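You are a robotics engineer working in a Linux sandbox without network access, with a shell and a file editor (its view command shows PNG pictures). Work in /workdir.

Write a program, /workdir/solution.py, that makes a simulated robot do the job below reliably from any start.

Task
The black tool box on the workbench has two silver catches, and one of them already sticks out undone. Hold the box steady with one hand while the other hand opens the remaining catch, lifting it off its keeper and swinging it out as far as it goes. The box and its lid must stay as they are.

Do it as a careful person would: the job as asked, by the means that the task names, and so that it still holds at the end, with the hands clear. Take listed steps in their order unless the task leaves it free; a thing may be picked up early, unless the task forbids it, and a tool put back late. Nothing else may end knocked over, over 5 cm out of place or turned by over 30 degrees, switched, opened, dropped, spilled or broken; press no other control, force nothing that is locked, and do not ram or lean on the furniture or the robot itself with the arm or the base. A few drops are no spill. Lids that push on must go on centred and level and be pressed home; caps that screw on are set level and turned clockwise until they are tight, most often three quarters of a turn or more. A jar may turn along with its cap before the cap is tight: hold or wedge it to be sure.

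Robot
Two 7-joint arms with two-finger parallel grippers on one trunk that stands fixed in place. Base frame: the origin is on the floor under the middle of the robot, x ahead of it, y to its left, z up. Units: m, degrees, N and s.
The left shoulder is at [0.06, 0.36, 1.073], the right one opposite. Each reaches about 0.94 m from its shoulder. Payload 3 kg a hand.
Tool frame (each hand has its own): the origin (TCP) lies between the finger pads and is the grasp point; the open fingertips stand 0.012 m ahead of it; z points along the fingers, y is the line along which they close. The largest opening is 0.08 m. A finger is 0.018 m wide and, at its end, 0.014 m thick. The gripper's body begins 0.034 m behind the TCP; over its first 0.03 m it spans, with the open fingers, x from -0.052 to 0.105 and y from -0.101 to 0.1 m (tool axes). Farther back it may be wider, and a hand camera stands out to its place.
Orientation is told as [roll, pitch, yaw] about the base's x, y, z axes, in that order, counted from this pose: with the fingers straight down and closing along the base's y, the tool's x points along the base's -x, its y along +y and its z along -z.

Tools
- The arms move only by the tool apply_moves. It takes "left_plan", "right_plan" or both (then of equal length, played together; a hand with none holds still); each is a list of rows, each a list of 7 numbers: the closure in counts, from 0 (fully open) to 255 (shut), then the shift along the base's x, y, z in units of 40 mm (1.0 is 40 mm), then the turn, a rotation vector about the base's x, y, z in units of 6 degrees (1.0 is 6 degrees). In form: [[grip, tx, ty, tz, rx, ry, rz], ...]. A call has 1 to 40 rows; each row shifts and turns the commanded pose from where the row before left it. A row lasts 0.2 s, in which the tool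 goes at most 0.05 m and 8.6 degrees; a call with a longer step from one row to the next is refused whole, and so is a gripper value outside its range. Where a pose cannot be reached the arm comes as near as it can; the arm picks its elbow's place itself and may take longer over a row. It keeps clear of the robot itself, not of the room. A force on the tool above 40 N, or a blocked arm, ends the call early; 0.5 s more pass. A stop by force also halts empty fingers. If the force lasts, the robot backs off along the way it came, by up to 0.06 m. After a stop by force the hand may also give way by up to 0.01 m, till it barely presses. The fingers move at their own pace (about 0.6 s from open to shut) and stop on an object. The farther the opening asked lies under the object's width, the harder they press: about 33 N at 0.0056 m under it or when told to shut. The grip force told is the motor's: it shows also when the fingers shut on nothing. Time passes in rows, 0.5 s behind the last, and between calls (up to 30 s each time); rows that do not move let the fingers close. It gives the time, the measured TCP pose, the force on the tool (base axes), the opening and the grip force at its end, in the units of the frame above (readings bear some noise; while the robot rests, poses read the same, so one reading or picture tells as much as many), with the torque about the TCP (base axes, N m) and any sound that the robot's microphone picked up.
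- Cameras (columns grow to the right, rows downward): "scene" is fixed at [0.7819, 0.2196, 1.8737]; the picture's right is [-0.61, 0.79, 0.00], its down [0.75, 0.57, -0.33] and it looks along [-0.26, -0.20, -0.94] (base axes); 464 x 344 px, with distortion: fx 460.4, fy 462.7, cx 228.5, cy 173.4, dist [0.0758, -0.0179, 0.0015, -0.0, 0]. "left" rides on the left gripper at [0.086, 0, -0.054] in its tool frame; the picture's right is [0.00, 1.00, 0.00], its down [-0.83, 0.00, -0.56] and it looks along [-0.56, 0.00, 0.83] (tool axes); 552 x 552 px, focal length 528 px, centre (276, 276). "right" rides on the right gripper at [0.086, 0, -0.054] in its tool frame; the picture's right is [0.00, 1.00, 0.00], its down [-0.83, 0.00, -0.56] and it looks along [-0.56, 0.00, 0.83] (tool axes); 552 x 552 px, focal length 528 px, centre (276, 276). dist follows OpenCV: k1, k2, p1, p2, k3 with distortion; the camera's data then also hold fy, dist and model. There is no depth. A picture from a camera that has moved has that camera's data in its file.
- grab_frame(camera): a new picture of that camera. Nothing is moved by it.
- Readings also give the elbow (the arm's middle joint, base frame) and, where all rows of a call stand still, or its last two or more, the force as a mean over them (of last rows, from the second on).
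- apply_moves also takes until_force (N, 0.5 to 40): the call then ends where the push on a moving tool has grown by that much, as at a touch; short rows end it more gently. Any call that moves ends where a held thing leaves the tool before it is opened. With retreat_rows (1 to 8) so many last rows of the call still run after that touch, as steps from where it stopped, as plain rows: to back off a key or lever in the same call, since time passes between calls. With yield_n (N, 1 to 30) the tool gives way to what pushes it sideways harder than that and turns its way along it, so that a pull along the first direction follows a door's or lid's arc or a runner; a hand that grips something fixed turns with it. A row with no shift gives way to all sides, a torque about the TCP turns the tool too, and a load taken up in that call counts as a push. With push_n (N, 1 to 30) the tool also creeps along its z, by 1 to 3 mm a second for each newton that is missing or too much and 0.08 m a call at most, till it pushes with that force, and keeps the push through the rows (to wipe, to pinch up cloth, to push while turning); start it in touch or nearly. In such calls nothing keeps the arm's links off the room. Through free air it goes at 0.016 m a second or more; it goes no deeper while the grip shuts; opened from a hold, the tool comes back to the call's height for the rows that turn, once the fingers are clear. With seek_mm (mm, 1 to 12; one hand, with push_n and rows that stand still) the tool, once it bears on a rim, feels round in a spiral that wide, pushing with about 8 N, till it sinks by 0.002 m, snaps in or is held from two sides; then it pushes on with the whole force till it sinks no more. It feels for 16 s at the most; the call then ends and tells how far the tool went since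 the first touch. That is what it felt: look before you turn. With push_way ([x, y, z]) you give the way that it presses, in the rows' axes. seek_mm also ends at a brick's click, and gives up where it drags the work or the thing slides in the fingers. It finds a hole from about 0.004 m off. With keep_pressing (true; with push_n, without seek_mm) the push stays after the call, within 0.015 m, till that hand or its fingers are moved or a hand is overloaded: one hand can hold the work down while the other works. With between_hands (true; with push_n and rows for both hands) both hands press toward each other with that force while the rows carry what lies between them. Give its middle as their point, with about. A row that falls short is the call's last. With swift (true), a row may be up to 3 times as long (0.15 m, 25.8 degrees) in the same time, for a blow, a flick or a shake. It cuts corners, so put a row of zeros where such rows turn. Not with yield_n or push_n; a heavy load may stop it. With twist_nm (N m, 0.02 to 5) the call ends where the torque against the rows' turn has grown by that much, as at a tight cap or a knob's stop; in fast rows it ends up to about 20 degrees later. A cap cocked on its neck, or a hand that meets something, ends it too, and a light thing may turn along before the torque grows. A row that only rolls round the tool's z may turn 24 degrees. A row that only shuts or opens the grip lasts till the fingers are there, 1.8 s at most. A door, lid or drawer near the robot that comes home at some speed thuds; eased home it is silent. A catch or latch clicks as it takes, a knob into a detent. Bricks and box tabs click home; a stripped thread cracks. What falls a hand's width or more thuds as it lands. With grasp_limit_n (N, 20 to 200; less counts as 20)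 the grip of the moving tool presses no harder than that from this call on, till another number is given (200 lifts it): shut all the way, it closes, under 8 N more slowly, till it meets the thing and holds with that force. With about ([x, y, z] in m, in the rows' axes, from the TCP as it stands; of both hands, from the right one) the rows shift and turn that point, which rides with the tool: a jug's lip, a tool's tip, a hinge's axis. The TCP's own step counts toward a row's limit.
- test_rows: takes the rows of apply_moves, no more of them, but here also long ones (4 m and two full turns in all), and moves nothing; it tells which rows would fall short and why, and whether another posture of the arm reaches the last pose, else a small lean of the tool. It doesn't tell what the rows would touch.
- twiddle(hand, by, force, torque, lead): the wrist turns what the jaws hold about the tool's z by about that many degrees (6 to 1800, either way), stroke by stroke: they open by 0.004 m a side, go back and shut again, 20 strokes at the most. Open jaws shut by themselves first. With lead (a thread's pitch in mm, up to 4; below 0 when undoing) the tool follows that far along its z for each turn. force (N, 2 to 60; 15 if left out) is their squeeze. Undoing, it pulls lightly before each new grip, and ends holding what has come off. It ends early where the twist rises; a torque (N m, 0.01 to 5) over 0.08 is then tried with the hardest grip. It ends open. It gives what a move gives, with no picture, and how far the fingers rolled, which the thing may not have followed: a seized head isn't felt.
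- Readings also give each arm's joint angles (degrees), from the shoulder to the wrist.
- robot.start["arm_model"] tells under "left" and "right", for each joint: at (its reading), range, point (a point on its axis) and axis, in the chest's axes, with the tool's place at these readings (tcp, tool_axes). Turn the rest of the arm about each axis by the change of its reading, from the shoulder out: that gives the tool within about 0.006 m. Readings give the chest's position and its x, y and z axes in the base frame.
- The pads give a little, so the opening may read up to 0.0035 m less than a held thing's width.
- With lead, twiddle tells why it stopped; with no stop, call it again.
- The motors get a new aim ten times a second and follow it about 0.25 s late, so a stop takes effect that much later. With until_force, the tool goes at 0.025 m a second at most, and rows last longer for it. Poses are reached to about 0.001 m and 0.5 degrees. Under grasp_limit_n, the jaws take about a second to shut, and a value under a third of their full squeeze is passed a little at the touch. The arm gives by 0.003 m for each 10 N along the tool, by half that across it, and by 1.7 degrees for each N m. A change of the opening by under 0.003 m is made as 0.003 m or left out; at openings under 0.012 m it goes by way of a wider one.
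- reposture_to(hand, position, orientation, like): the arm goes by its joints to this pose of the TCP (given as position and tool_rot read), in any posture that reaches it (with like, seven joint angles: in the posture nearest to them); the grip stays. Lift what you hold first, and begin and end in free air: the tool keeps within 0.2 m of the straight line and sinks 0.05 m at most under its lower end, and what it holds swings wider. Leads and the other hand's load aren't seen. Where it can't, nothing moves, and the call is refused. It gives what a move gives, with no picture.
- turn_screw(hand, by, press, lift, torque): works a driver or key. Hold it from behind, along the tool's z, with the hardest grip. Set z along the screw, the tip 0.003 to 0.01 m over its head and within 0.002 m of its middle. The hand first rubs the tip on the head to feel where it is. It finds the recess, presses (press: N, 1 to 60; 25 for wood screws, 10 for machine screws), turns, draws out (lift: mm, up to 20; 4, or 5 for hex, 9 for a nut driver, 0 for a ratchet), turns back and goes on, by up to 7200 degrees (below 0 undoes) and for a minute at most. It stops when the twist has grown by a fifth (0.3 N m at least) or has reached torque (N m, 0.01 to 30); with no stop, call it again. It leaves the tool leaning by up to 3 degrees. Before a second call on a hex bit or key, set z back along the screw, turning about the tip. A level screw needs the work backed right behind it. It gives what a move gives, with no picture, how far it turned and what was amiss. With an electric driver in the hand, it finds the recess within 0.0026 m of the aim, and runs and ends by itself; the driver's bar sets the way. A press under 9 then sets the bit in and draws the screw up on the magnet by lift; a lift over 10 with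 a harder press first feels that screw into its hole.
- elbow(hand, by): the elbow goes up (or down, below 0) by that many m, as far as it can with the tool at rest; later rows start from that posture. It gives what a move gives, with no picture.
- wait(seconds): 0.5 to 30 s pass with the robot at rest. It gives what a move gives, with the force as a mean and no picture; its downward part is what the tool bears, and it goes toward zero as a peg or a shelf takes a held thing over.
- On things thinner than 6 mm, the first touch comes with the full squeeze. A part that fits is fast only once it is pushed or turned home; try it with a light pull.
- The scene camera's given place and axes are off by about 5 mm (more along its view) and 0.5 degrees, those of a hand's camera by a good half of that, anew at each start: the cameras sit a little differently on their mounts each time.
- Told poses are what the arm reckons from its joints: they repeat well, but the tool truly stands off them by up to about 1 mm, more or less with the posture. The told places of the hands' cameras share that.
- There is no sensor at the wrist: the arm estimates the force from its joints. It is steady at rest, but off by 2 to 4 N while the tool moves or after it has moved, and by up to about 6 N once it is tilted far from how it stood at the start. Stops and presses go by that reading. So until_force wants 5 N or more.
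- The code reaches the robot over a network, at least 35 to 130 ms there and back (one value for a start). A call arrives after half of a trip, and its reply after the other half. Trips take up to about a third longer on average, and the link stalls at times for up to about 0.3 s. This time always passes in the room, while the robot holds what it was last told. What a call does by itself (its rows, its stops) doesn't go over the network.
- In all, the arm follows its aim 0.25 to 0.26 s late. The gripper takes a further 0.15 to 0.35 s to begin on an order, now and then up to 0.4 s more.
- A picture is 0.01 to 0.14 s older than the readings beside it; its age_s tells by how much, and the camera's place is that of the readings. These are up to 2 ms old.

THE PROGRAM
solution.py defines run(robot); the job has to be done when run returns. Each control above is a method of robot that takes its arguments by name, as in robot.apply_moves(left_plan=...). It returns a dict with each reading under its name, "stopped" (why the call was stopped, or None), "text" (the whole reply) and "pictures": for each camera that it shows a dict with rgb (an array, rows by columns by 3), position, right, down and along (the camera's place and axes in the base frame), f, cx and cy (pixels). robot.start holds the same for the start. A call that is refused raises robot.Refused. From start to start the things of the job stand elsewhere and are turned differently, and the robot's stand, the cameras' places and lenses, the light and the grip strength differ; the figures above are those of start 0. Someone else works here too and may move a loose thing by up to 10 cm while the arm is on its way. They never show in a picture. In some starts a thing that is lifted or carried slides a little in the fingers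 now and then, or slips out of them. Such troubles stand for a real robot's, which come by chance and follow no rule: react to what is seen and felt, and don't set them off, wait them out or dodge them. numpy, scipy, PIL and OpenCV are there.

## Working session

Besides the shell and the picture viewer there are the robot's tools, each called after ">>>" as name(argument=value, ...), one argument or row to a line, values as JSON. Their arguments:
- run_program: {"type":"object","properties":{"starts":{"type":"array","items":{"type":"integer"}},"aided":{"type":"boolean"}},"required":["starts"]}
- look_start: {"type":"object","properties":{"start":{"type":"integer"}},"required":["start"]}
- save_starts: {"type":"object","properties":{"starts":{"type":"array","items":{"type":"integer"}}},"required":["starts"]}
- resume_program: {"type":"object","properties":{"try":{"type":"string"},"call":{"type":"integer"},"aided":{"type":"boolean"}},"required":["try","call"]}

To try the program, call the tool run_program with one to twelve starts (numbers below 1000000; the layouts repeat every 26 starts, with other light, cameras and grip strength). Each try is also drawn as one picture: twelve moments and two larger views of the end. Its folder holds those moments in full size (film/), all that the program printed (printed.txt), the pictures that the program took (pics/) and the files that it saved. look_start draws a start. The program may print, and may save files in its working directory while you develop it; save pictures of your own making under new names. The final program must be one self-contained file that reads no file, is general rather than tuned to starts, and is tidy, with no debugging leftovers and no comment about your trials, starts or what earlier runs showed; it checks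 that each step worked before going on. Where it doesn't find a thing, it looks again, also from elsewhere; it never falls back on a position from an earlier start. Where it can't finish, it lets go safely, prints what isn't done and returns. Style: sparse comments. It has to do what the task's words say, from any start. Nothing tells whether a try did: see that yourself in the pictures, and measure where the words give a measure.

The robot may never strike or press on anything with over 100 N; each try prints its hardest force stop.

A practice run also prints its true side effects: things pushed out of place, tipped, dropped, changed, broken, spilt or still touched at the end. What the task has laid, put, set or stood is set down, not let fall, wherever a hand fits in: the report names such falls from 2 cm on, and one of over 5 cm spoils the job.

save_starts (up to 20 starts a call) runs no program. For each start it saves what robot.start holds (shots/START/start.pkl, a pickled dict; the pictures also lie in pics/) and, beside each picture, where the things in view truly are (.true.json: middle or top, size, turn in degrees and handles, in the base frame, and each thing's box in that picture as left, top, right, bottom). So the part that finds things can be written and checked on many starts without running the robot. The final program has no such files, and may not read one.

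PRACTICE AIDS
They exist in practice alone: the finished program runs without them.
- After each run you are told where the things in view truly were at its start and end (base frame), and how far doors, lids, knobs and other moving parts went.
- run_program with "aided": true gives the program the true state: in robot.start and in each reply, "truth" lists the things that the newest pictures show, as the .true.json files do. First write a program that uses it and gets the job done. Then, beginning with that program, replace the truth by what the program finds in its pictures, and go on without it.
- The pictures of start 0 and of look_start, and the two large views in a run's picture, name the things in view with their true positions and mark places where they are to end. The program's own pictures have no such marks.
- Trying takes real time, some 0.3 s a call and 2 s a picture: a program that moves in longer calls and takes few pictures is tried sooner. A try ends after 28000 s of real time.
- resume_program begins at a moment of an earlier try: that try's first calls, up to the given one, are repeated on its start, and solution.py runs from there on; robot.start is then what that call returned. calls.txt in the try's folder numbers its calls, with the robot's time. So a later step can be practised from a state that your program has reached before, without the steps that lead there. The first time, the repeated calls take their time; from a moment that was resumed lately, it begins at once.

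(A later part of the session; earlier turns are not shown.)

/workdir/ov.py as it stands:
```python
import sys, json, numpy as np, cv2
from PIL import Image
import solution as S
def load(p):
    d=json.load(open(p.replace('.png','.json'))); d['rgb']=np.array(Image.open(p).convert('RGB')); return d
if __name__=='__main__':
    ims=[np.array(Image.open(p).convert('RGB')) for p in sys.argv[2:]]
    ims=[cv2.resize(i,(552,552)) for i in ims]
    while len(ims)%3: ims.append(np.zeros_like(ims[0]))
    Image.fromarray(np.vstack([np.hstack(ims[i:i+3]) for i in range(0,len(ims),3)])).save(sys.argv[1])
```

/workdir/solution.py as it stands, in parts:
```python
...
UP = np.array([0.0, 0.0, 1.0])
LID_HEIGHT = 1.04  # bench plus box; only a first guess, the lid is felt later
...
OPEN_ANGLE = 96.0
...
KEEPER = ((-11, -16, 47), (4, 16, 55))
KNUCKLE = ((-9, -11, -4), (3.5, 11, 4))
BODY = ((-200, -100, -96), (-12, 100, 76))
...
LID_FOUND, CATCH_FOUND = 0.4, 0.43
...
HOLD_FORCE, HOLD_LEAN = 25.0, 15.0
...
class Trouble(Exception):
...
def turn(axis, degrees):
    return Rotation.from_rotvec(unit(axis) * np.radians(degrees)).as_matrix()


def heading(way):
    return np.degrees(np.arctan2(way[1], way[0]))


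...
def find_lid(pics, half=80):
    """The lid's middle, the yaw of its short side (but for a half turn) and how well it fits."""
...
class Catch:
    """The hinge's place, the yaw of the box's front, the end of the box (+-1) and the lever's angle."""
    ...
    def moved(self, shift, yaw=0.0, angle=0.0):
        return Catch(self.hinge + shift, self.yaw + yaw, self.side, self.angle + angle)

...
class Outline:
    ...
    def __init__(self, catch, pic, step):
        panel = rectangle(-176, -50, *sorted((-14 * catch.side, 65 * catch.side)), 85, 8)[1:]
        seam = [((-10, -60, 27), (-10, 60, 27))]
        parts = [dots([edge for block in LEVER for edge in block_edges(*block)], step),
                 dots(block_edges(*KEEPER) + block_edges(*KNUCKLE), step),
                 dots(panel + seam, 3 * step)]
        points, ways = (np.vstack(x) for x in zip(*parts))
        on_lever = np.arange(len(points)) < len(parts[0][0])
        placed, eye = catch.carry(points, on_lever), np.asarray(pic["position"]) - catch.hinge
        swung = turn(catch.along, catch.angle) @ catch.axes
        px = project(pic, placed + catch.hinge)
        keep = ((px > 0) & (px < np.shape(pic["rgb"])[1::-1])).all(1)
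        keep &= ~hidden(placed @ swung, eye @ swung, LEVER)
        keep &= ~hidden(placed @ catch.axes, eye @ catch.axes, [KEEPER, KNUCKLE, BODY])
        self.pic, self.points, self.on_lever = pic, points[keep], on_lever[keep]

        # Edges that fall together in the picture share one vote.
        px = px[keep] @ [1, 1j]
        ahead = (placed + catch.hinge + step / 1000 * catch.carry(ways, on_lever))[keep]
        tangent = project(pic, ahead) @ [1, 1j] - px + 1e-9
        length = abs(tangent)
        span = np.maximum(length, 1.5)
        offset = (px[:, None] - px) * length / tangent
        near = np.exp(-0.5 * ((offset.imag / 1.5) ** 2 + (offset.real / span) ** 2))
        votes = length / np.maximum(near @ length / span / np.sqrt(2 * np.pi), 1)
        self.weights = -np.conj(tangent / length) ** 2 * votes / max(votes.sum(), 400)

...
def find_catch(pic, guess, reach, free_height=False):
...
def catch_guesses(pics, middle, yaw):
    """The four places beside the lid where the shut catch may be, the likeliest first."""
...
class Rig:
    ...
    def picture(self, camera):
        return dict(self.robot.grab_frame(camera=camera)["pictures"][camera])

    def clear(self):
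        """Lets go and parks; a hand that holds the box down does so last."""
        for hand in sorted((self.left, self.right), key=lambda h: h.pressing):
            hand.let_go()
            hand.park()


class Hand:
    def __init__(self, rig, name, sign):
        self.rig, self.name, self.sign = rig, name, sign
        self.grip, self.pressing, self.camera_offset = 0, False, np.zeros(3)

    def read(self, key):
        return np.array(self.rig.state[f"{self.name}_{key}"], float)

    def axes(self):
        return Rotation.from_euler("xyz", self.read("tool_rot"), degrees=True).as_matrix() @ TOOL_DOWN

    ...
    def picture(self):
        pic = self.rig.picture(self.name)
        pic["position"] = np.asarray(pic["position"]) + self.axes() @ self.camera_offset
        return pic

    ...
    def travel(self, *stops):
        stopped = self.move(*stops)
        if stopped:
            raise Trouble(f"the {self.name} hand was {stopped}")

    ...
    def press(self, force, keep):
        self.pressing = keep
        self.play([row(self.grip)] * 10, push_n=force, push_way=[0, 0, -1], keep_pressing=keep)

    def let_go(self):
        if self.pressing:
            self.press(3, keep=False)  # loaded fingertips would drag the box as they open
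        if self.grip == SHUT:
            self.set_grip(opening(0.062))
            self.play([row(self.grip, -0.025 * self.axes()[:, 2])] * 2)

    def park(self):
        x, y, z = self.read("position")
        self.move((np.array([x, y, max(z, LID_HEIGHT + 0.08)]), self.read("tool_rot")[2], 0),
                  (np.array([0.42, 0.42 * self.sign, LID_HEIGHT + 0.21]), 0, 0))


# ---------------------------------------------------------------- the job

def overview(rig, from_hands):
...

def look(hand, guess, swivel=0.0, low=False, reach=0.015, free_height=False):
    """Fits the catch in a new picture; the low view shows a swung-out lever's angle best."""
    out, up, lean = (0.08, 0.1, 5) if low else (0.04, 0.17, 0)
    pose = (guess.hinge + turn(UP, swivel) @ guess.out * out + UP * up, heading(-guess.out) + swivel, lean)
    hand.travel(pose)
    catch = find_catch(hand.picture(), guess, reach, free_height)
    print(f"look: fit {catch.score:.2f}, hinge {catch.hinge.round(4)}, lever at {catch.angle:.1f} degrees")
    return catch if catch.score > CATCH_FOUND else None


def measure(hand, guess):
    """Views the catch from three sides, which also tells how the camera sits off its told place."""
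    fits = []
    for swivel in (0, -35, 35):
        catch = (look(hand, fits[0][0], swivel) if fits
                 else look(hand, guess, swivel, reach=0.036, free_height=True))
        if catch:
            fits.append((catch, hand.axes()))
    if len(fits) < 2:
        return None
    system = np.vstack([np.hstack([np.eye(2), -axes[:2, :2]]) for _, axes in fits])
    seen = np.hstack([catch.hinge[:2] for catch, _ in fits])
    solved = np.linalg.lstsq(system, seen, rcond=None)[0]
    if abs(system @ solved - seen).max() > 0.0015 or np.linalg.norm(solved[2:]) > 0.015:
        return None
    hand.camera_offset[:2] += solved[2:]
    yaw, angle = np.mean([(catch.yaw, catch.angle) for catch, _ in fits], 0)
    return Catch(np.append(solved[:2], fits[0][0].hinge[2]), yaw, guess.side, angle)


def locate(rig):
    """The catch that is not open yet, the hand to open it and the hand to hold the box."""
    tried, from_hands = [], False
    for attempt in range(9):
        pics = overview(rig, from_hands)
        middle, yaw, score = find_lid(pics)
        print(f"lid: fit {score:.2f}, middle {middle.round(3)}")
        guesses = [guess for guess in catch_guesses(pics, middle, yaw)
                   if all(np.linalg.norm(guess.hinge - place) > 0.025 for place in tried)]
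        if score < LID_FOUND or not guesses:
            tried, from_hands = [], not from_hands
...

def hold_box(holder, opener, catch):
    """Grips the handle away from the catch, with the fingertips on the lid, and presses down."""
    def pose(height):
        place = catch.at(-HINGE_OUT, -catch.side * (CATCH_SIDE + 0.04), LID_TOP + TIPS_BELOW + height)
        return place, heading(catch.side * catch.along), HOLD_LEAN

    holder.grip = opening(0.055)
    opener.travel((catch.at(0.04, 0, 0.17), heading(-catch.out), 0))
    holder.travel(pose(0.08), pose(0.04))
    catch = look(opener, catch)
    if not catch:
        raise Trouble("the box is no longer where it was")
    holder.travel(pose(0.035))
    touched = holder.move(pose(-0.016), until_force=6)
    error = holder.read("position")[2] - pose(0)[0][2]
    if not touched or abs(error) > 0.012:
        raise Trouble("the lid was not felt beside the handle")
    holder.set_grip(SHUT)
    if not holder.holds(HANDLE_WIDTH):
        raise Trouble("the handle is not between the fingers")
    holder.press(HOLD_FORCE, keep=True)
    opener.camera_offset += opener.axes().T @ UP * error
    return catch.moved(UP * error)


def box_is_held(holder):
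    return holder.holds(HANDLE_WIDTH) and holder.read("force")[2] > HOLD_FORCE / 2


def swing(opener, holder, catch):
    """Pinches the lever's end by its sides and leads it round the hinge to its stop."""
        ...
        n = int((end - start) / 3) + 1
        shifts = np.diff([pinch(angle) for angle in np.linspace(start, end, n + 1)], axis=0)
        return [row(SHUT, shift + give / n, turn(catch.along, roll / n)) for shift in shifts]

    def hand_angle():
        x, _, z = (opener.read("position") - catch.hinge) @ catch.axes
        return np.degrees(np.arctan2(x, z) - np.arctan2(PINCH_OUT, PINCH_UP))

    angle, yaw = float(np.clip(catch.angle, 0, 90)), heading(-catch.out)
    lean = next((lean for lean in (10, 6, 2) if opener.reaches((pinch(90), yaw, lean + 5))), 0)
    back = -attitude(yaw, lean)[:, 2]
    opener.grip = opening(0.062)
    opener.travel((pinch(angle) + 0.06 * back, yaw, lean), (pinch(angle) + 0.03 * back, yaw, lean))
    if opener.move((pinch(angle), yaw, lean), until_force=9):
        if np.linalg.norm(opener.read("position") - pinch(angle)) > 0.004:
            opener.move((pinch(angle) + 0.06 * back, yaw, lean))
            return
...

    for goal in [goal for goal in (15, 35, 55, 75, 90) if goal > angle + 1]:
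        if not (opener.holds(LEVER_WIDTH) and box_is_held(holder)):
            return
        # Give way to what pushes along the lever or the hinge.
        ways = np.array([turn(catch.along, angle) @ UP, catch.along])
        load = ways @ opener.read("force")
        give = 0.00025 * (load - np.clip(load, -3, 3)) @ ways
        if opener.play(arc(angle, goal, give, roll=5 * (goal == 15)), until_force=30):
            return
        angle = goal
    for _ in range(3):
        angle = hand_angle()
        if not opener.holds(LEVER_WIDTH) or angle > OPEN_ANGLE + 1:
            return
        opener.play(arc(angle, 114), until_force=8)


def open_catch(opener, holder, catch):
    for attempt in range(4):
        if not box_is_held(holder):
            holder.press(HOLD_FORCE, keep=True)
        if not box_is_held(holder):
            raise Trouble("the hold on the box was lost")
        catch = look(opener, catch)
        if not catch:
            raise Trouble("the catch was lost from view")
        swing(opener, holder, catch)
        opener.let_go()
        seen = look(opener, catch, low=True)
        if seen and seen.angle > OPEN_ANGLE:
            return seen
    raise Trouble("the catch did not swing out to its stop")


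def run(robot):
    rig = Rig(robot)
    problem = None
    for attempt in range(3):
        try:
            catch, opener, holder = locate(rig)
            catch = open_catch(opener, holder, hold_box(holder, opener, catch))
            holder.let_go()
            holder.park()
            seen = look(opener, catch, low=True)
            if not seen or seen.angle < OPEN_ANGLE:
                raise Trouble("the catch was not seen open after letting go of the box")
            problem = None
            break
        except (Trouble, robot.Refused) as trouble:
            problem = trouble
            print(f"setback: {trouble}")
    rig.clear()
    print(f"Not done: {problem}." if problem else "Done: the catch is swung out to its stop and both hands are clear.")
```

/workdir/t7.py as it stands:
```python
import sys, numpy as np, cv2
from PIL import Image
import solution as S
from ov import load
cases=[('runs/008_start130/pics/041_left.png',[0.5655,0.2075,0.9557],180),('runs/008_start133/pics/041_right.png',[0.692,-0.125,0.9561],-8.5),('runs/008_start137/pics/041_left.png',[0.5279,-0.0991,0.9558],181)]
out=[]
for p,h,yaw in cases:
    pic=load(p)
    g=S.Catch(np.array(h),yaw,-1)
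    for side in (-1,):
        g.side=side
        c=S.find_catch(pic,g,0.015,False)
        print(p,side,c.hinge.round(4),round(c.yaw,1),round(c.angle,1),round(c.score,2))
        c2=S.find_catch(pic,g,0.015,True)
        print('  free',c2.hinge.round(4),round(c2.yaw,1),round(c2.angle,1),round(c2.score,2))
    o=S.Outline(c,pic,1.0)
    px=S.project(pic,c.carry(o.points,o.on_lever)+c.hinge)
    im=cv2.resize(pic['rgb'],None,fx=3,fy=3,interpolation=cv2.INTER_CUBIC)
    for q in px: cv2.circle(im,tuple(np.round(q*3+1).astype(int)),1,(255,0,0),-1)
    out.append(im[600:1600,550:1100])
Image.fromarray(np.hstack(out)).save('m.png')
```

View /workdir/m.png

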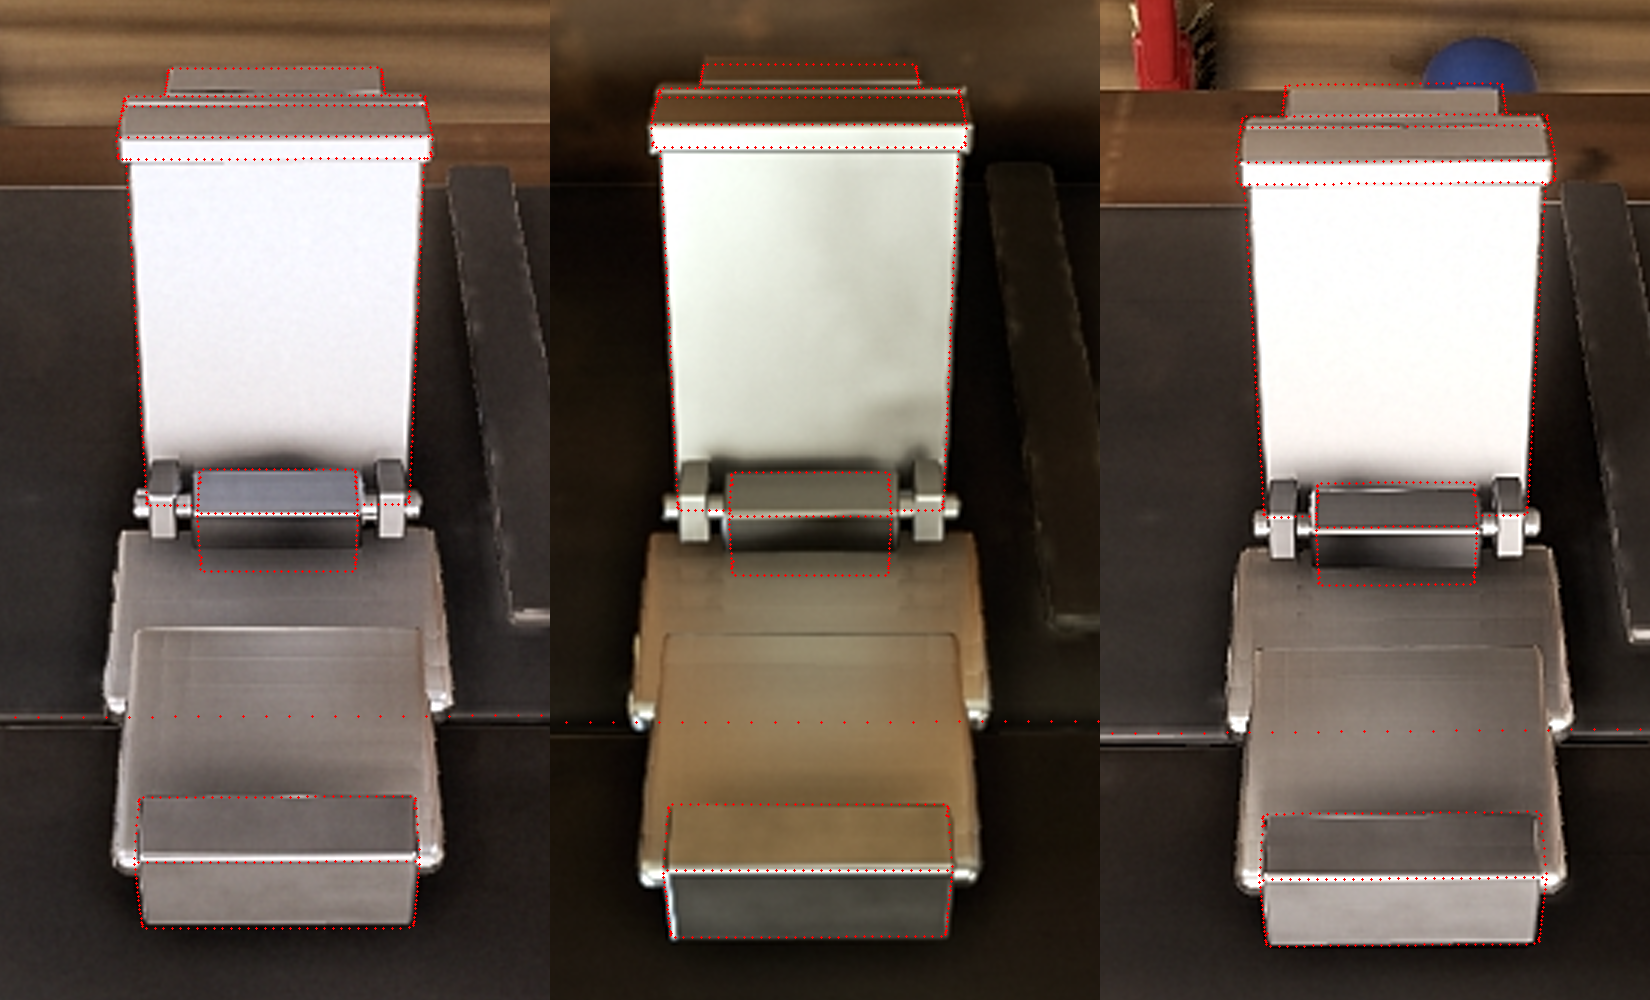

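```bash
cd /workdir && cp solution.py v1.py && python3 - <<'EOF'
s=open('solution.py').read()
s=s.replace("KNUCKLE = ((-9, -11, -4), (3.5, 11, 4))","KNUCKLE = ((-4, -11.5, -4), (3.5, 11.5, 4))")
s=s.replace("seam = [((-10, -60, 27), (-10, 60, 27))]","seam = [((-10, -60, 28), (-10, 60, 28))]")
a=s.index("    def clear(self):"); b=s.index("class Hand:")
s=s[:a]+'''    def clear(self):
        """Lets go and parks; a hand that holds the box down does so last."""
        for hand in sorted((self.left, self.right), key=lambda h: h.pressing):
            hand.let_go()
            hand.park()


'''+s[b:]
a=s.index("    def park(self):"); b=s.index("# ---------------------------------------------------------------- the job")
s=s[:a]+'''    def park(self):
        x, y, z = self.read("position")
        self.travel((np.array([x, y, max(z, LID_HEIGHT + 0.08)]), self.read("tool_rot")[2], 0),
                    (np.array([0.42, 0.42 * self.sign, LID_HEIGHT + 0.21]), 0, 0))


'''+s[b:]
a=s.index("def look(hand"); b=s.index("def hold_box(")
s=s[:a]+'''def look(hand, guess, swivel=0.0, low=False, reach=0.015, free_height=False):
    out, up, lean = (0.08, 0.1, 5) if low else (0.04, 0.17, 0)
    hand.travel((guess.hinge + turn(UP, swivel) @ guess.out * out + UP * up, heading(-guess.out) + swivel, lean))
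    catch = find_catch(hand.picture(), guess, reach, free_height)
    return catch if catch.score > CATCH_FOUND else None


def examine(hand, guess):
    """The catch as it stands now; a lever that is far out shows its angle best from low down."""
    catch = closer = look(hand, guess)
    if catch and catch.angle > 60:
        closer = look(hand, catch, low=True, free_height=True)
    if not closer:
        raise Trouble("the catch is no longer seen where it was")
    catch.angle = closer.angle
    return catch


def measure(hand, guess):
    """Views the catch from three sides, which also tells how the camera sits off its told place."""
    fits = []
    for swivel in (0, -35, 35):
        catch = (look(hand, fits[0][0], swivel) if fits
                 else look(hand, guess, swivel, reach=0.036, free_height=True))
        if catch:
            fits.append((catch, hand.axes()))
    if len(fits) < 2:
        return None
    system = np.vstack([np.hstack([np.eye(2), -axes[:2, :2]]) for _, axes in fits])
    seen = np.hstack([catch.hinge[:2] for catch, _ in fits])
    solved = np.linalg.lstsq(system, seen, rcond=None)[0]
    if abs(system @ solved - seen).max() > 0.0015 or np.linalg.norm(solved[2:]) > 0.015:
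        raise Trouble("the views of the catch do not agree")
    hand.camera_offset[:2] += solved[2:]
    yaw, angle = np.mean([(catch.yaw, catch.angle) for catch, _ in fits], 0)
    return Catch(np.append(solved[:2], fits[0][0].hinge[2]), yaw, guess.side, angle)


def locate(rig, begun):
    """The shut catch (or the one already begun on), the hand to open it and the hand to hold the box."""
    tried, from_hands = [], False
    for _ in range(9):
        pics = overview(rig, from_hands)
        middle, yaw, score = find_lid(pics)
        guesses = [guess for guess in catch_guesses(pics, middle, yaw)
                   if all(np.linalg.norm(guess.hinge - place) > 0.015 for place in tried)
                   and (not begun or (guess.side == begun.side and guess.out @ begun.out > 0))]
        if score < LID_FOUND or not guesses:
            tried, from_hands = [], not from_hands
            continue
        guess = guesses[0]
        tried.append(guess.hinge)
        opener, holder = (rig.left, rig.right) if guess.side * guess.along[1] > 0 else (rig.right, rig.left)
        catch = measure(opener, guess)
        if catch and (begun or catch.angle < 60):
            return catch, opener, holder
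    raise Trouble("the catch was not found")


'''+s[b:]
s=s.replace('''    catch = look(opener, catch)
    if not catch:
        raise Trouble("the box is no longer where it was")
    holder.travel(pose(0.035))''','''    catch = examine(opener, catch)
    holder.travel(pose(0.035))''')
s=s.replace("angle, yaw = float(np.clip(catch.angle, 0, 90)), heading(-catch.out)","angle, yaw = max(catch.angle, 0.0), heading(-catch.out)")
s=s.replace("until_force=30):","until_force=35):")
a=s.index("def open_catch(")
s=s[:a]+'''def open_catch(opener, holder, catch):
    for swings in range(5):
        catch = examine(opener, catch)
        if catch.angle > OPEN_ANGLE:
            return catch
        if swings == 4:
            raise Trouble("the catch did not swing out to its stop")
        if not box_is_held(holder):
            holder.press(HOLD_FORCE, keep=True)
        if not box_is_held(holder):
            raise Trouble("the hold on the box was lost")
        swing(opener, holder, catch)
        opener.let_go()


def run(robot):
    rig = Rig(robot)
    catch, undone = None, "the catch is not opened"
    for _ in range(4):
        try:
            catch, opener, holder = locate(rig, catch)
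            catch = open_catch(opener, holder, hold_box(holder, opener, catch))
            holder.let_go()
            holder.park()
            if examine(opener, catch).angle < OPEN_ANGLE:
                raise Trouble("the catch did not stay at its stop")
            undone = None
            break
        except (Trouble, robot.Refused) as trouble:
            undone = f"the catch is not seen fully open, as {trouble}"
            print(f"Setback: {trouble}.")
    try:
        rig.clear()
    except (Trouble, robot.Refused) as trouble:
        undone = undone or f"the hands are not clear, as {trouble}"
    print(f"Not done: {undone}." if undone else "Done: the catch is swung out to its stop and both hands are clear.")
'''
open('solution.py','w').write(s)
EOF
python3 t7.py; grep -n "def clear" -A8 solution.py
```

```text
runs/008_start130/pics/041_left.png -1 [0.5644 0.2085 0.9557] 180.0 99.8 0.59
  free [0.5658 0.2084 0.9545] 179.8 100.9 0.6
runs/008_start133/pics/041_right.png -1 [ 0.6904 -0.1227  0.9561] -7.6 103.0 0.65
  free [ 0.692  -0.1229  0.9575] -7.7 101.5 0.69
runs/008_start137/pics/041_left.png -1 [ 0.5268 -0.096   0.9558] 181.2 97.9 0.54
  free [ 0.5294 -0.096   0.954 ] 180.9 100.1 0.62
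301:    def clear(self):
302-        """Lets go and parks; a hand that holds the box down does so last."""
303-        for hand in sorted((self.left, self.right), key=lambda h: h.pressing):
304-            hand.let_go()
305-            hand.park()
306-
307-
308-class Hand:
309-    def __init__(self, rig, name, sign):
```

```bash
cd /workdir && python3 - <<'EOF'
s=open('solution.py').read()
s=s.replace('''        for hand in sorted((self.left, self.right), key=lambda h: h.pressing):
            hand.let_go()
            hand.park()
''','''        hands = sorted((self.left, self.right), key=lambda h: h.pressing)
        for hand in hands:
            hand.let_go()
        for hand in hands:
            hand.park()
''')
open('master.py','w').write(s)
EOF
cat > tail_log.py <<'EOF'


# ---- development logging only
_find_catch, _find_lid, _play = find_catch, find_lid, Hand.play
def find_catch(pic, guess, reach, free_height=False):
    c = _find_catch(pic, guess, reach, free_height)
    print(f" fit {c.score:.2f} {c.hinge.round(4)} yaw {c.yaw:.1f} a {c.angle:.1f}")
    return c
def find_lid(pics):
    r = _find_lid(pics)
    print(f" lid {r[2]:.2f} {r[0].round(3)} {r[1]:.1f} from {len(pics)}")
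    return r
def _logged(self, rows, **o):
    r = _play(self, rows, **o)
    if o.get("until_force", 0) > 6 or (r and not o):
        print(f" {self.name[0]} uf{o.get('until_force')} F{self.read('force').round(0)} gap {self.read('finger_gap'):.4f} {'STOP' if r else ''}")
    return r
Hand.play = _logged
EOF
cat master.py tail_log.py > solution.py && python3 -c "import solution"
```

```text
(no output)
```

>>> run_program(
  starts=[151,143,138,141,139,142,153,146],
)

```text
start 151: the program ran to its end; ended at 68 s after 45 calls; force stops 0; side effects: none; picture: runs/009_start151/film.png
truly, at the start (base frame, m): tool box middle [0.587, 0.107, 0.921], turned -93.0 degrees; left tool box catch middle [0.474, 0.226, 0.987], turned to 0.0 degrees (shut 0.0, open 100.0); tool box lid middle [0.584, 0.107, 1.027], turned to -0.0 degrees (shut 0.0, open 105.0); right tool box catch middle [0.437, 0.004, 0.945], turned to 100.0 degrees (shut 0.0, open 100.0); left started nail middle [0.83, 0.365, 0.956], slid to 0.0 (shut 0.0, open 0.018); right started nail middle [0.83, 0.255, 0.956], slid to 0.0 (shut 0.0, open 0.018); stop's hex bolt middle [0.82, 0.51, 0.89], turned to 0.0 degrees (shut 0.0, open 540.0); slotted stop block middle [0.82, 0.503, 0.875], slid to 0.0 (shut -0.008, open 0.008); block with batten middle [0.83, 0.31, 0.901], turned -90.0 degrees
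truly, at the end (base frame, m): tool box middle [0.584, 0.108, 0.922], turned -93.0 degrees; left tool box catch middle [0.447, 0.228, 0.945], turned to 99.6 degrees (shut 0.0, open 100.0); tool box lid middle [0.581, 0.108, 1.027], turned to -0.0 degrees (shut 0.0, open 105.0)
truly, parts that move: left tool box catch turns from 0 (shut) to 100 (open) degrees: 0 at the start, 0 to 100 on the way, 99.6 at the end; tool box lid turns from 0 (shut) to 105 (open) degrees: -0 at the start, -0 to -0 on the way, -0 at the end; right tool box catch turns from 0 (shut) to 100 (open) degrees: 100 at the start, 100 to 100 on the way, 100 at the end; left started nail slides from 0 (shut) to 18 (open) mm: 0 at the start, 0 to 0 on the way, 0 at the end; right started nail slides from 0 (shut) to 18 (open) mm: 0 at the start, 0 to 0 on the way, 0 at the end; stop's hex bolt turns from 0 (shut) to 540 (open) degrees: 0 at the start, 0 to 0 on the way, 0 at the end; slotted stop block slides from -8 (shut) to 8 (open) mm: 0 at the start, 0 to 0 on the way, 0 at the end
 lid 0.68 [0.582 0.112 1.04 ] -3.0 from 1
 fit 0.70 [0.4768 0.2246 0.9619] yaw 176.4 a -0.3
 fit 0.66 [0.4771 0.2265 0.9619] yaw 176.4 a -0.0
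 fit 0.69 [0.4774 0.2237 0.9619] yaw 176.8 a -0.2
 fit 0.68 [0.4792 0.2253 0.9619] yaw 176.0 a -0.1
 fit 0.67 [0.478  0.2254 0.9564] yaw 176.1 a -0.2
 l uf9 F[-0. -1.  2.] gap 0.0620 
 l uf35 F[ 8. -1.  6.] gap 0.0379 
 l uf35 F[ 1. -2. 11.] gap 0.0379 
 l uf35 F[-5. -2. 12.] gap 0.0379 
 l uf35 F[-8. -0. 10.] gap 0.0378 
 l uf35 F[-6. -3.  8.] gap 0.0378 
 l uf8 F[-0.  4.  2.] gap 0.0378 STOP
 fit 0.63 [0.4761 0.2262 0.9564] yaw 176.2 a 98.5
 fit 0.67 [0.4754 0.2261 0.9574] yaw 176.4 a 99.6
 fit 0.63 [0.4761 0.2261 0.9564] yaw 176.2 a 101.1
 fit 0.64 [0.4754 0.2262 0.9575] yaw 176.3 a 99.8
Done: the catch is swung out to its stop and both hands are clear.

start 143: the program ran to its end; ended at 70 s after 45 calls; force stops 0; side effects: none; picture: runs/009_start143/film.png
truly, at the start (base frame, m): tool box middle [0.58, -0.176, 0.921], turned -92.0 degrees; left tool box catch middle [0.463, -0.06, 0.987], turned to 0.0 degrees (shut 0.0, open 100.0); right tool box catch middle [0.433, -0.284, 0.945], turned to 100.0 degrees (shut 0.0, open 100.0); tool box lid middle [0.577, -0.176, 1.027], turned to -0.0 degrees (shut 0.0, open 105.0); right started nail middle [0.83, 0.255, 0.956], slid to 0.0 (shut 0.0, open 0.018); bench hammer middle [0.804, 0.02, 0.873], turned 88.0 degrees; block with batten middle [0.83, 0.31, 0.901], turned -90.0 degrees; steel plate middle [0.89, 0.05, 0.866], turned -90.0 degrees
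truly, at the end (base frame, m): tool box middle [0.579, -0.176, 0.922], turned -92.0 degrees; left tool box catch middle [0.44, -0.059, 0.945], turned to 99.9 degrees (shut 0.0, open 100.0); right tool box catch middle [0.431, -0.283, 0.945], turned to 100.0 degrees (shut 0.0, open 100.0); tool box lid middle [0.577, -0.176, 1.027], turned to -0.0 degrees (shut 0.0, open 105.0)
truly, parts that move: left tool box catch turns from 0 (shut) to 100 (open) degrees: 0 at the start, 0 to 100 on the way, 99.9 at the end; right tool box catch turns from 0 (shut) to 100 (open) degrees: 100 at the start, 100 to 100 on the way, 100 at the end; tool box lid turns from 0 (shut) to 105 (open) degrees: -0 at the start, -0 to -0 on the way, -0 at the end; right started nail slides from 0 (shut) to 18 (open) mm: 0 at the start, 0 to 0 on the way, 0 at the end; tester switch slides from 0 (shut) to 12 (open) mm: 0 at the start, 0 to 0 on the way, 0 at the end
 lid 0.62 [ 0.591 -0.173  1.04 ] -2.0 from 1
 fit 0.72 [ 0.4651 -0.0594  0.9568] yaw 177.7 a -0.4
 fit 0.70 [ 0.4666 -0.0571  0.9568] yaw 178.0 a -0.3
 fit 0.70 [ 0.4657 -0.0615  0.9568] yaw 178.4 a -0.5
 fit 0.70 [ 0.4693 -0.0598  0.9568] yaw 177.9 a -0.5
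 fit 0.70 [ 0.4678 -0.0593  0.9565] yaw 178.7 a -0.3
 l uf9 F[0. 0. 2.] gap 0.0619 
 l uf35 F[ 7. -2. -0.] gap 0.0378 
 l uf35 F[2. 0. 9.] gap 0.0378 
 l uf35 F[-3.  6. 12.] gap 0.0378 
 l uf35 F[-10.   3.   8.] gap 0.0378 
 l uf35 F[-9.  4.  6.] gap 0.0378 
 l uf8 F[-4.  0.  3.] gap 0.0378 STOP
 fit 0.65 [ 0.4697 -0.0594  0.9565] yaw 177.5 a 105.4
 fit 0.59 [ 0.4687 -0.0596  0.9574] yaw 177.6 a 100.0
 fit 0.64 [ 0.4695 -0.0593  0.9565] yaw 177.5 a 101.3
 fit 0.62 [ 0.4689 -0.0595  0.9572] yaw 177.6 a 99.8
Done: the catch is swung out to its stop and both hands are clear.

start 138: the program ran to its end; ended at 70 s after 45 calls; force stops 0; side effects: none; picture: runs/009_start138/film.png
truly, at the start (base frame, m): tool box middle [0.63, 0.15, 0.921], turned -91.0 degrees; left tool box catch middle [0.513, 0.264, 0.987], turned to 0.0 degrees (shut 0.0, open 100.0); right tool box catch middle [0.484, 0.041, 0.945], turned to 100.0 degrees (shut 0.0, open 100.0); tool box lid middle [0.627, 0.15, 1.027], turned to -0.0 degrees (shut 0.0, open 105.0); vice screw bar middle [0.435, 0.8, 0.906], turned to 0.0 degrees (shut 0.0, open 200.0); bench hammer middle [0.804, 0.07, 0.873], turned 88.0 degrees
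truly, at the end (base frame, m): tool box middle [0.633, 0.15, 0.922], turned -91.0 degrees; left tool box catch middle [0.491, 0.264, 0.945], turned to 99.8 degrees (shut 0.0, open 100.0); tool box lid middle [0.63, 0.15, 1.027], turned to -0.0 degrees (shut 0.0, open 105.0)
truly, parts that move: left tool box catch turns from 0 (shut) to 100 (open) degrees: 0 at the start, 0 to 99.8 on the way, 99.8 at the end; right tool box catch turns from 0 (shut) to 100 (open) degrees: 100 at the start, 100 to 100 on the way, 100 at the end; tool box lid turns from 0 (shut) to 105 (open) degrees: -0 at the start, -0 to -0 on the way, -0 at the end; vice screw bar turns from 0 (shut) to 200 (open) degrees: 0 at the start, 0 to 0 on the way, 0 at the end; left started nail slides from 0 (shut) to 18 (open) mm: 0 at the start, 0 to 0 on the way, 0 at the end; slotted stop block slides from -8 (shut) to 8 (open) mm: 0 at the start, 0 to 0 on the way, 0 at the end; stop's hex bolt turns from 0 (shut) to 540 (open) degrees: 0 at the start, 0 to 0 on the way, 0 at the end
 lid 0.71 [0.627 0.157 1.04 ] 0.0 from 1
 fit 0.62 [0.521  0.263  0.9542] yaw 180.1 a 0.3
 fit 0.63 [0.5194 0.262  0.9542] yaw 179.0 a -0.3
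 fit 0.62 [0.5208 0.2644 0.9542] yaw 179.5 a 0.5
 fit 0.64 [0.5185 0.2644 0.9542] yaw 179.8 a 0.0
 fit 0.62 [0.5198 0.2637 0.9564] yaw 180.1 a 0.2
 l uf9 F[ 0. -1.  2.] gap 0.0620 
 l uf35 F[ 7. -5.  0.] gap 0.0378 
 l uf35 F[1. 1. 9.] gap 0.0378 
 l uf35 F[-7.  1. 12.] gap 0.0378 
 l uf35 F[-8.  3.  9.] gap 0.0378 
 l uf35 F[-9.  2.  5.] gap 0.0378 
 l uf8 F[ 1. -2.  0.] gap 0.0378 STOP
 fit 0.58 [0.5207 0.2636 0.9564] yaw 179.9 a 104.5
 fit 0.61 [0.5205 0.2635 0.9569] yaw 179.6 a 100.9
 fit 0.59 [0.5205 0.2638 0.9564] yaw 180.0 a 100.6
 fit 0.63 [0.5209 0.2638 0.9568] yaw 179.5 a 101.1
Done: the catch is swung out to its stop and both hands are clear.

start 141: the program ran to its end; ended at 74 s after 45 calls; force stops 0; side effects: none; picture: runs/009_start141/film.png
truly, at the start (base frame, m): tool box middle [0.662, -0.199, 0.921], turned -87.0 degrees; left tool box catch middle [0.535, -0.095, 0.987], turned to 0.0 degrees (shut 0.0, open 100.0); right tool box catch middle [0.525, -0.32, 0.945], turned to 100.0 degrees (shut 0.0, open 100.0); tool box lid middle [0.659, -0.199, 1.027], turned to -0.0 degrees (shut 0.0, open 105.0)
truly, at the end (base frame, m): tool box middle [0.664, -0.199, 0.922], turned -86.0 degrees; left tool box catch middle [0.513, -0.096, 0.945], turned to 100.0 degrees (shut 0.0, open 100.0); right tool box catch middle [0.527, -0.32, 0.945], turned to 100.0 degrees (shut 0.0, open 100.0); tool box lid middle [0.661, -0.199, 1.027], turned to -0.0 degrees (shut 0.0, open 105.0)
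truly, parts that move: left tool box catch turns from 0 (shut) to 100 (open) degrees: 0 at the start, 0 to 100 on the way, 100 at the end; right tool box catch turns from 0 (shut) to 100 (open) degrees: 100 at the start, 100 to 100 on the way, 100 at the end; tool box lid turns from 0 (shut) to 105 (open) degrees: -0 at the start, -0 to -0 on the way, -0 at the end; tester switch slides from 0 (shut) to 12 (open) mm: 0 at the start, 0 to 0 on the way, 0 at the end
 lid 0.69 [ 0.654 -0.209  1.04 ] 2.5 from 1
 fit 0.61 [ 0.5389 -0.0909  0.9526] yaw 184.3 a -0.1
 fit 0.63 [ 0.5399 -0.091   0.9526] yaw 183.4 a -0.1
 fit 0.61 [ 0.5372 -0.0943  0.9526] yaw 183.9 a -0.2
 fit 0.61 [ 0.5417 -0.0938  0.9526] yaw 184.4 a 0.2
 fit 0.60 [ 0.542  -0.094   0.9562] yaw 184.3 a -0.5
 l uf9 F[-0. -0.  0.] gap 0.0619 
 l uf35 F[ 6. -1.  2.] gap 0.0378 
 l uf35 F[1. 3. 6.] gap 0.0378 
 l uf35 F[-4.  5.  8.] gap 0.0378 
 l uf35 F[-6.  4.  5.] gap 0.0378 
 l uf35 F[-8.  2.  3.] gap 0.0378 
 l uf8 F[-1. -2. -1.] gap 0.0378 STOP
 fit 0.60 [ 0.5433 -0.0941  0.9562] yaw 183.7 a 98.5
 fit 0.60 [ 0.543  -0.0943  0.9558] yaw 183.5 a 99.7
 fit 0.58 [ 0.5424 -0.0945  0.9562] yaw 183.3 a 97.5
 fit 0.61 [ 0.5428 -0.0948  0.9564] yaw 183.4 a 100.4
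Done: the catch is swung out to its stop and both hands are clear.

start 139: the program ran to its end; ended at 67 s after 45 calls; force stops 0; side effects: none; picture: runs/009_start139/film.png
truly, at the start (base frame, m): tool box middle [0.708, 0.11, 0.921], turned -82.0 degrees; left tool box catch middle [0.574, 0.204, 0.987], turned to 0.0 degrees (shut 0.0, open 100.0); tool box lid middle [0.705, 0.11, 1.027], turned to -0.0 degrees (shut 0.0, open 105.0); right tool box catch middle [0.581, -0.021, 0.945], turned to 100.0 degrees (shut 0.0, open 100.0); bench hammer middle [0.904, 0.02, 0.873], turned 88.0 degrees
truly, at the end (base frame, m): tool box middle [0.708, 0.11, 0.922], turned -82.0 degrees; left tool box catch middle [0.55, 0.2, 0.945], turned to 100.0 degrees (shut 0.0, open 100.0); tool box lid middle [0.705, 0.11, 1.027], turned to -0.0 degrees (shut 0.0, open 105.0); right tool box catch middle [0.581, -0.021, 0.945], turned to 100.0 degrees (shut 0.0, open 100.0); bench hammer middle [0.904, 0.02, 0.873], turned 88.0 degrees; steel plate middle [0.99, 0.05, 0.866], turned -90.0 degrees; block with batten middle [0.93, 0.31, 0.901], turned -90.0 degrees; wire brush middle [1.075, 0.07, 0.88], turned -90.0 degrees; oak offcut middle [1.02, -0.18, 0.88], turned -90.0 degrees
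truly, parts that move: left tool box catch turns from 0 (shut) to 100 (open) degrees: 0 at the start, 0 to 100 on the way, 100 at the end; tool box lid turns from 0 (shut) to 105 (open) degrees: -0 at the start, -0 to -0 on the way, -0 at the end; right tool box catch turns from 0 (shut) to 100 (open) degrees: 100 at the start, 100 to 100 on the way, 100 at the end
 lid 0.68 [0.705 0.109 1.04 ] 8.0 from 1
 fit 0.64 [0.5795 0.2045 0.9537] yaw 188.9 a -0.1
 fit 0.63 [0.5795 0.2048 0.9537] yaw 188.2 a -0.2
 fit 0.66 [0.5797 0.2042 0.9537] yaw 188.5 a 0.1
 fit 0.64 [0.5796 0.2048 0.9537] yaw 188.4 a -0.2
 fit 0.65 [0.58   0.2046 0.957 ] yaw 188.4 a -0.2
 l uf9 F[ 1. -2.  1.] gap 0.0619 
 l uf35 F[4. 2. 2.] gap 0.0380 
 l uf35 F[2. 0. 7.] gap 0.0380 
 l uf35 F[-5.  1. 10.] gap 0.0380 
 l uf35 F[-7.  0.  7.] gap 0.0380 
 l uf35 F[-3.  0.  4.] gap 0.0380 
 l uf8 F[-1.  2.  2.] gap 0.0380 STOP
 fit 0.64 [0.5797 0.204  0.957 ] yaw 188.5 a 105.1
 fit 0.60 [0.5781 0.2044 0.9585] yaw 188.2 a 100.5
 fit 0.60 [0.5799 0.2047 0.957 ] yaw 189.1 a 105.9
 fit 0.60 [0.5784 0.2042 0.9587] yaw 188.2 a 100.5
Done: the catch is swung out to its stop and both hands are clear.

start 142: the program ran to its end; ended at 83 s after 54 calls; force stops 0; side effects: none; picture: runs/009_start142/film.png
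truly, at the start (base frame, m): tool box middle [0.717, -0.074, 0.921], turned -91.0 degrees; left tool box catch middle [0.599, 0.04, 0.987], turned to 0.0 degrees (shut 0.0, open 100.0); right tool box catch middle [0.572, -0.184, 0.945], turned to 100.0 degrees (shut 0.0, open 100.0); tool box lid middle [0.714, -0.074, 1.027], turned to -0.0 degrees (shut 0.0, open 105.0); right started nail middle [0.93, 0.305, 0.956], slid to 0.0 (shut 0.0, open 0.018); tester switch middle [0.943, -0.325, 0.896], slid to 0.0 (shut 0.0, open 0.012)
truly, at the end (base frame, m): tool box middle [0.717, -0.074, 0.922], turned -91.0 degrees; left tool box catch middle [0.574, 0.04, 0.945], turned to 99.7 degrees (shut 0.0, open 100.0); right tool box catch middle [0.571, -0.184, 0.945], turned to 100.0 degrees (shut 0.0, open 100.0)
truly, parts that move: left tool box catch turns from 0 (shut) to 100 (open) degrees: 0 at the start, 0 to 100 on the way, 99.7 at the end; right tool box catch turns from 0 (shut) to 100 (open) degrees: 100 at the start, 100 to 100 on the way, 100 at the end; tool box lid turns from 0 (shut) to 105 (open) degrees: -0 at the start, -0 to -0 on the way, -0 at the end; right started nail slides from 0 (shut) to 18 (open) mm: 0 at the start, 0 to 0 on the way, 0 at the end; tester switch slides from 0 (shut) to 12 (open) mm: 0 at the start, 0 to 0 on the way, 0 at the end
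 lid 0.72 [ 0.723 -0.074  1.04 ] 0.0 from 1
 fit 0.67 [ 0.6006 -0.1851  0.9533] yaw 179.1 a 104.7
 fit 0.58 [ 0.6003 -0.1846  0.9533] yaw 178.7 a 99.8
 fit 0.60 [ 0.6013 -0.1854  0.9533] yaw 179.2 a 98.7
 lid 0.71 [ 0.723 -0.074  1.04 ] 0.0 from 1
 fit 0.68 [0.6074 0.0416 0.9498] yaw 179.5 a -0.1
 fit 0.65 [0.6085 0.039  0.9498] yaw 179.3 a -0.0
 fit 0.63 [0.6057 0.043  0.9498] yaw 179.7 a 0.1
 fit 0.63 [0.6043 0.0393 0.9498] yaw 179.4 a 0.0
 fit 0.62 [0.6046 0.0391 0.9562] yaw 179.7 a 0.1
 l uf9 F[-0. -0.  0.] gap 0.0620 
 l uf35 F[ 7. -3.  3.] gap 0.0378 
 l uf35 F[3. 1. 7.] gap 0.0378 
 l uf35 F[-4.  4. 11.] gap 0.0378 
 l uf35 F[-6.  3.  6.] gap 0.0378 
 l uf35 F[-8.  4.  8.] gap 0.0378 
 l uf8 F[-1.  2.  2.] gap 0.0378 STOP
 fit 0.60 [0.604  0.039  0.9562] yaw 179.2 a 99.1
 fit 0.57 [0.6023 0.0394 0.9583] yaw 179.3 a 100.2
 fit 0.60 [0.6034 0.0389 0.9562] yaw 179.1 a 98.9
 fit 0.59 [0.6038 0.0391 0.9566] yaw 179.3 a 100.3
Done: the catch is swung out to its stop and both hands are clear.

start 153: the program ran to its end; ended at 69 s after 45 calls; force stops 0; side effects: none; picture: runs/009_start153/film.png
truly, at the start (base frame, m): tool box middle [0.714, 0.038, 0.921], turned -91.0 degrees; left tool box catch middle [0.597, 0.153, 0.987], turned to 0.0 degrees (shut 0.0, open 100.0); right tool box catch middle [0.568, -0.071, 0.945], turned to 100.0 degrees (shut 0.0, open 100.0); tool box lid middle [0.711, 0.038, 1.027], turned to -0.0 degrees (shut 0.0, open 105.0)
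truly, at the end (base frame, m): tool box middle [0.712, 0.037, 0.922], turned -92.0 degrees; left tool box catch middle [0.572, 0.154, 0.945], turned to 100.0 degrees (shut 0.0, open 100.0)
truly, parts that move: left tool box catch turns from 0 (shut) to 100 (open) degrees: 0 at the start, 0 to 100 on the way, 100 at the end; right tool box catch turns from 0 (shut) to 100 (open) degrees: 100 at the start, 100 to 100 on the way, 100 at the end; tool box lid turns from 0 (shut) to 105 (open) degrees: -0 at the start, -0 to -0 on the way, -0 at the end; right started nail slides from 0 (shut) to 18 (open) mm: 0 at the start, 0 to 0 on the way, 0 at the end
 lid 0.70 [0.714 0.037 1.04 ] 0.0 from 1
 fit 0.67 [0.6005 0.1521 0.9552] yaw 179.1 a 0.1
 fit 0.66 [0.6007 0.1529 0.9552] yaw 179.1 a 0.1
 fit 0.69 [0.6005 0.1514 0.9552] yaw 178.9 a -0.2
 fit 0.68 [0.6015 0.1521 0.9552] yaw 178.3 a -0.0
 fit 0.69 [0.5996 0.1519 0.9562] yaw 178.0 a 0.1
 l uf9 F[0. 0. 0.] gap 0.0619 
 l uf35 F[ 8. -2.  3.] gap 0.0379 
 l uf35 F[ 2. -4.  9.] gap 0.0379 
 l uf35 F[-3. -1. 10.] gap 0.0379 
 l uf35 F[-9. -2. 10.] gap 0.0379 
 l uf35 F[-8. -2.  8.] gap 0.0378 
 l uf8 F[-1.  1.  4.] gap 0.0378 STOP
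 fit 0.64 [0.6015 0.1526 0.9562] yaw 177.8 a 101.5
 fit 0.63 [0.6005 0.1523 0.9568] yaw 177.7 a 100.3
 fit 0.65 [0.6024 0.152  0.9562] yaw 177.8 a 105.9
 fit 0.63 [0.6004 0.1522 0.9574] yaw 177.7 a 100.5
Done: the catch is swung out to its stop and both hands are clear.

start 146: the program ran to its end; ended at 73 s after 45 calls; force stops 0; side effects: none; picture: runs/009_start146/film.png
truly, at the start (base frame, m): tool box middle [0.653, -0.094, 0.921], turned -100.0 degrees; left tool box catch middle [0.553, 0.036, 0.987], turned to 0.0 degrees (shut 0.0, open 100.0); right tool box catch middle [0.492, -0.181, 0.945], turned to 100.0 degrees (shut 0.0, open 100.0); tool box lid middle [0.65, -0.094, 1.027], turned to -0.0 degrees (shut 0.0, open 105.0)
truly, at the end (base frame, m): tool box middle [0.651, -0.093, 0.922], turned -100.0 degrees; left tool box catch middle [0.529, 0.042, 0.945], turned to 100.0 degrees (shut 0.0, open 100.0); right tool box catch middle [0.49, -0.179, 0.945], turned to 100.0 degrees (shut 0.0, open 100.0)
truly, parts that move: left tool box catch turns from 0 (shut) to 100 (open) degrees: 0 at the start, 0 to 100 on the way, 100 at the end; right tool box catch turns from 0 (shut) to 100 (open) degrees: 100 at the start, 100 to 100 on the way, 100 at the end; tool box lid turns from 0 (shut) to 105 (open) degrees: -0 at the start, -0 to -0 on the way, -0 at the end; tester switch slides from 0 (shut) to 12 (open) mm: 0 at the start, 0 to 0 on the way, 0 at the end
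 lid 0.67 [ 0.654 -0.092  1.04 ] -11.0 from 1
 fit 0.65 [0.5573 0.0361 0.9524] yaw 170.1 a -0.4
 fit 0.66 [0.5574 0.037  0.9524] yaw 169.9 a -0.3
 fit 0.68 [0.5575 0.0356 0.9524] yaw 170.4 a -0.3
 fit 0.64 [0.5586 0.0365 0.9524] yaw 170.3 a -0.4
 fit 0.65 [0.5574 0.0372 0.956 ] yaw 170.0 a -0.5
 l uf9 F[-1.  2. -2.] gap 0.0619 
 l uf35 F[ 2. -4.  3.] gap 0.0379 
 l uf35 F[-3.  1.  9.] gap 0.0379 
 l uf35 F[-8.  1.  8.] gap 0.0379 
 l uf35 F[-6. -1.  4.] gap 0.0379 
 l uf35 F[-7.  2.  3.] gap 0.0379 
 l uf8 F[-1.  2.  0.] gap 0.0379 STOP
 fit 0.65 [0.5575 0.0381 0.956 ] yaw 170.0 a 102.5
 fit 0.67 [0.5559 0.038  0.9579] yaw 169.9 a 100.1
 fit 0.67 [0.5572 0.038  0.956 ] yaw 169.5 a 105.2
 fit 0.62 [0.5564 0.0378 0.9577] yaw 170.0 a 100.2
Done: the catch is swung out to its stop and both hands are clear.
```

```bash
cd /workdir && cat > tail_fault.py <<'EOF'


# ---- fault injection, development only
_n = {"lid": 0, "hold": 0, "swing": 0, "open": 0}
_lid2, _hold2, _swing2, _open2, _play2 = find_lid, hold_box, swing, open_catch, Hand.play
def find_lid(pics):
    m, yaw, s = _lid2(pics)
    _n["lid"] += 1
    if _n["lid"] == 1:
        print("FAULT: scene blind"); s = 0
    if _n["lid"] == 2:
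        print("FAULT: lid 7 cm off"); m = m + [0.05, 0.05, 0]
    return m, yaw, s
def hold_box(holder, opener, catch):
    _n["hold"] += 1
    if _n["hold"] == 1:
        print("FAULT: catch 6 cm off before the hold"); catch = catch.moved(np.array([0.03, -0.05, 0]))
    return _hold2(holder, opener, catch)
_budget = [None]
def _cut(self, rows, **o):
    if o.get("until_force") == 35 and _budget[0] is not None:
        _budget[0] -= 1
        r = _play2(self, rows, **o)
        if _budget[0] <= 0:
            print("FAULT: swing cut short"); return "fault"
        return r
    return _play2(self, rows, **o)
Hand.play = _cut
def swing(opener, holder, catch):
    _n["swing"] += 1
    _budget[0] = {1: 2, 2: 2, 3: 1}.get(_n["swing"])
    return _swing2(opener, holder, catch)
def open_catch(opener, holder, catch):
    c = _open2(opener, holder, catch)
    _n["open"] += 1
    if _n["open"] == 1:
        raise Trouble("FAULT after opening")
    return c
EOF
cat master.py tail_log.py tail_fault.py > solution.py && python3 -c "import solution"
```

```text
(no output)
```

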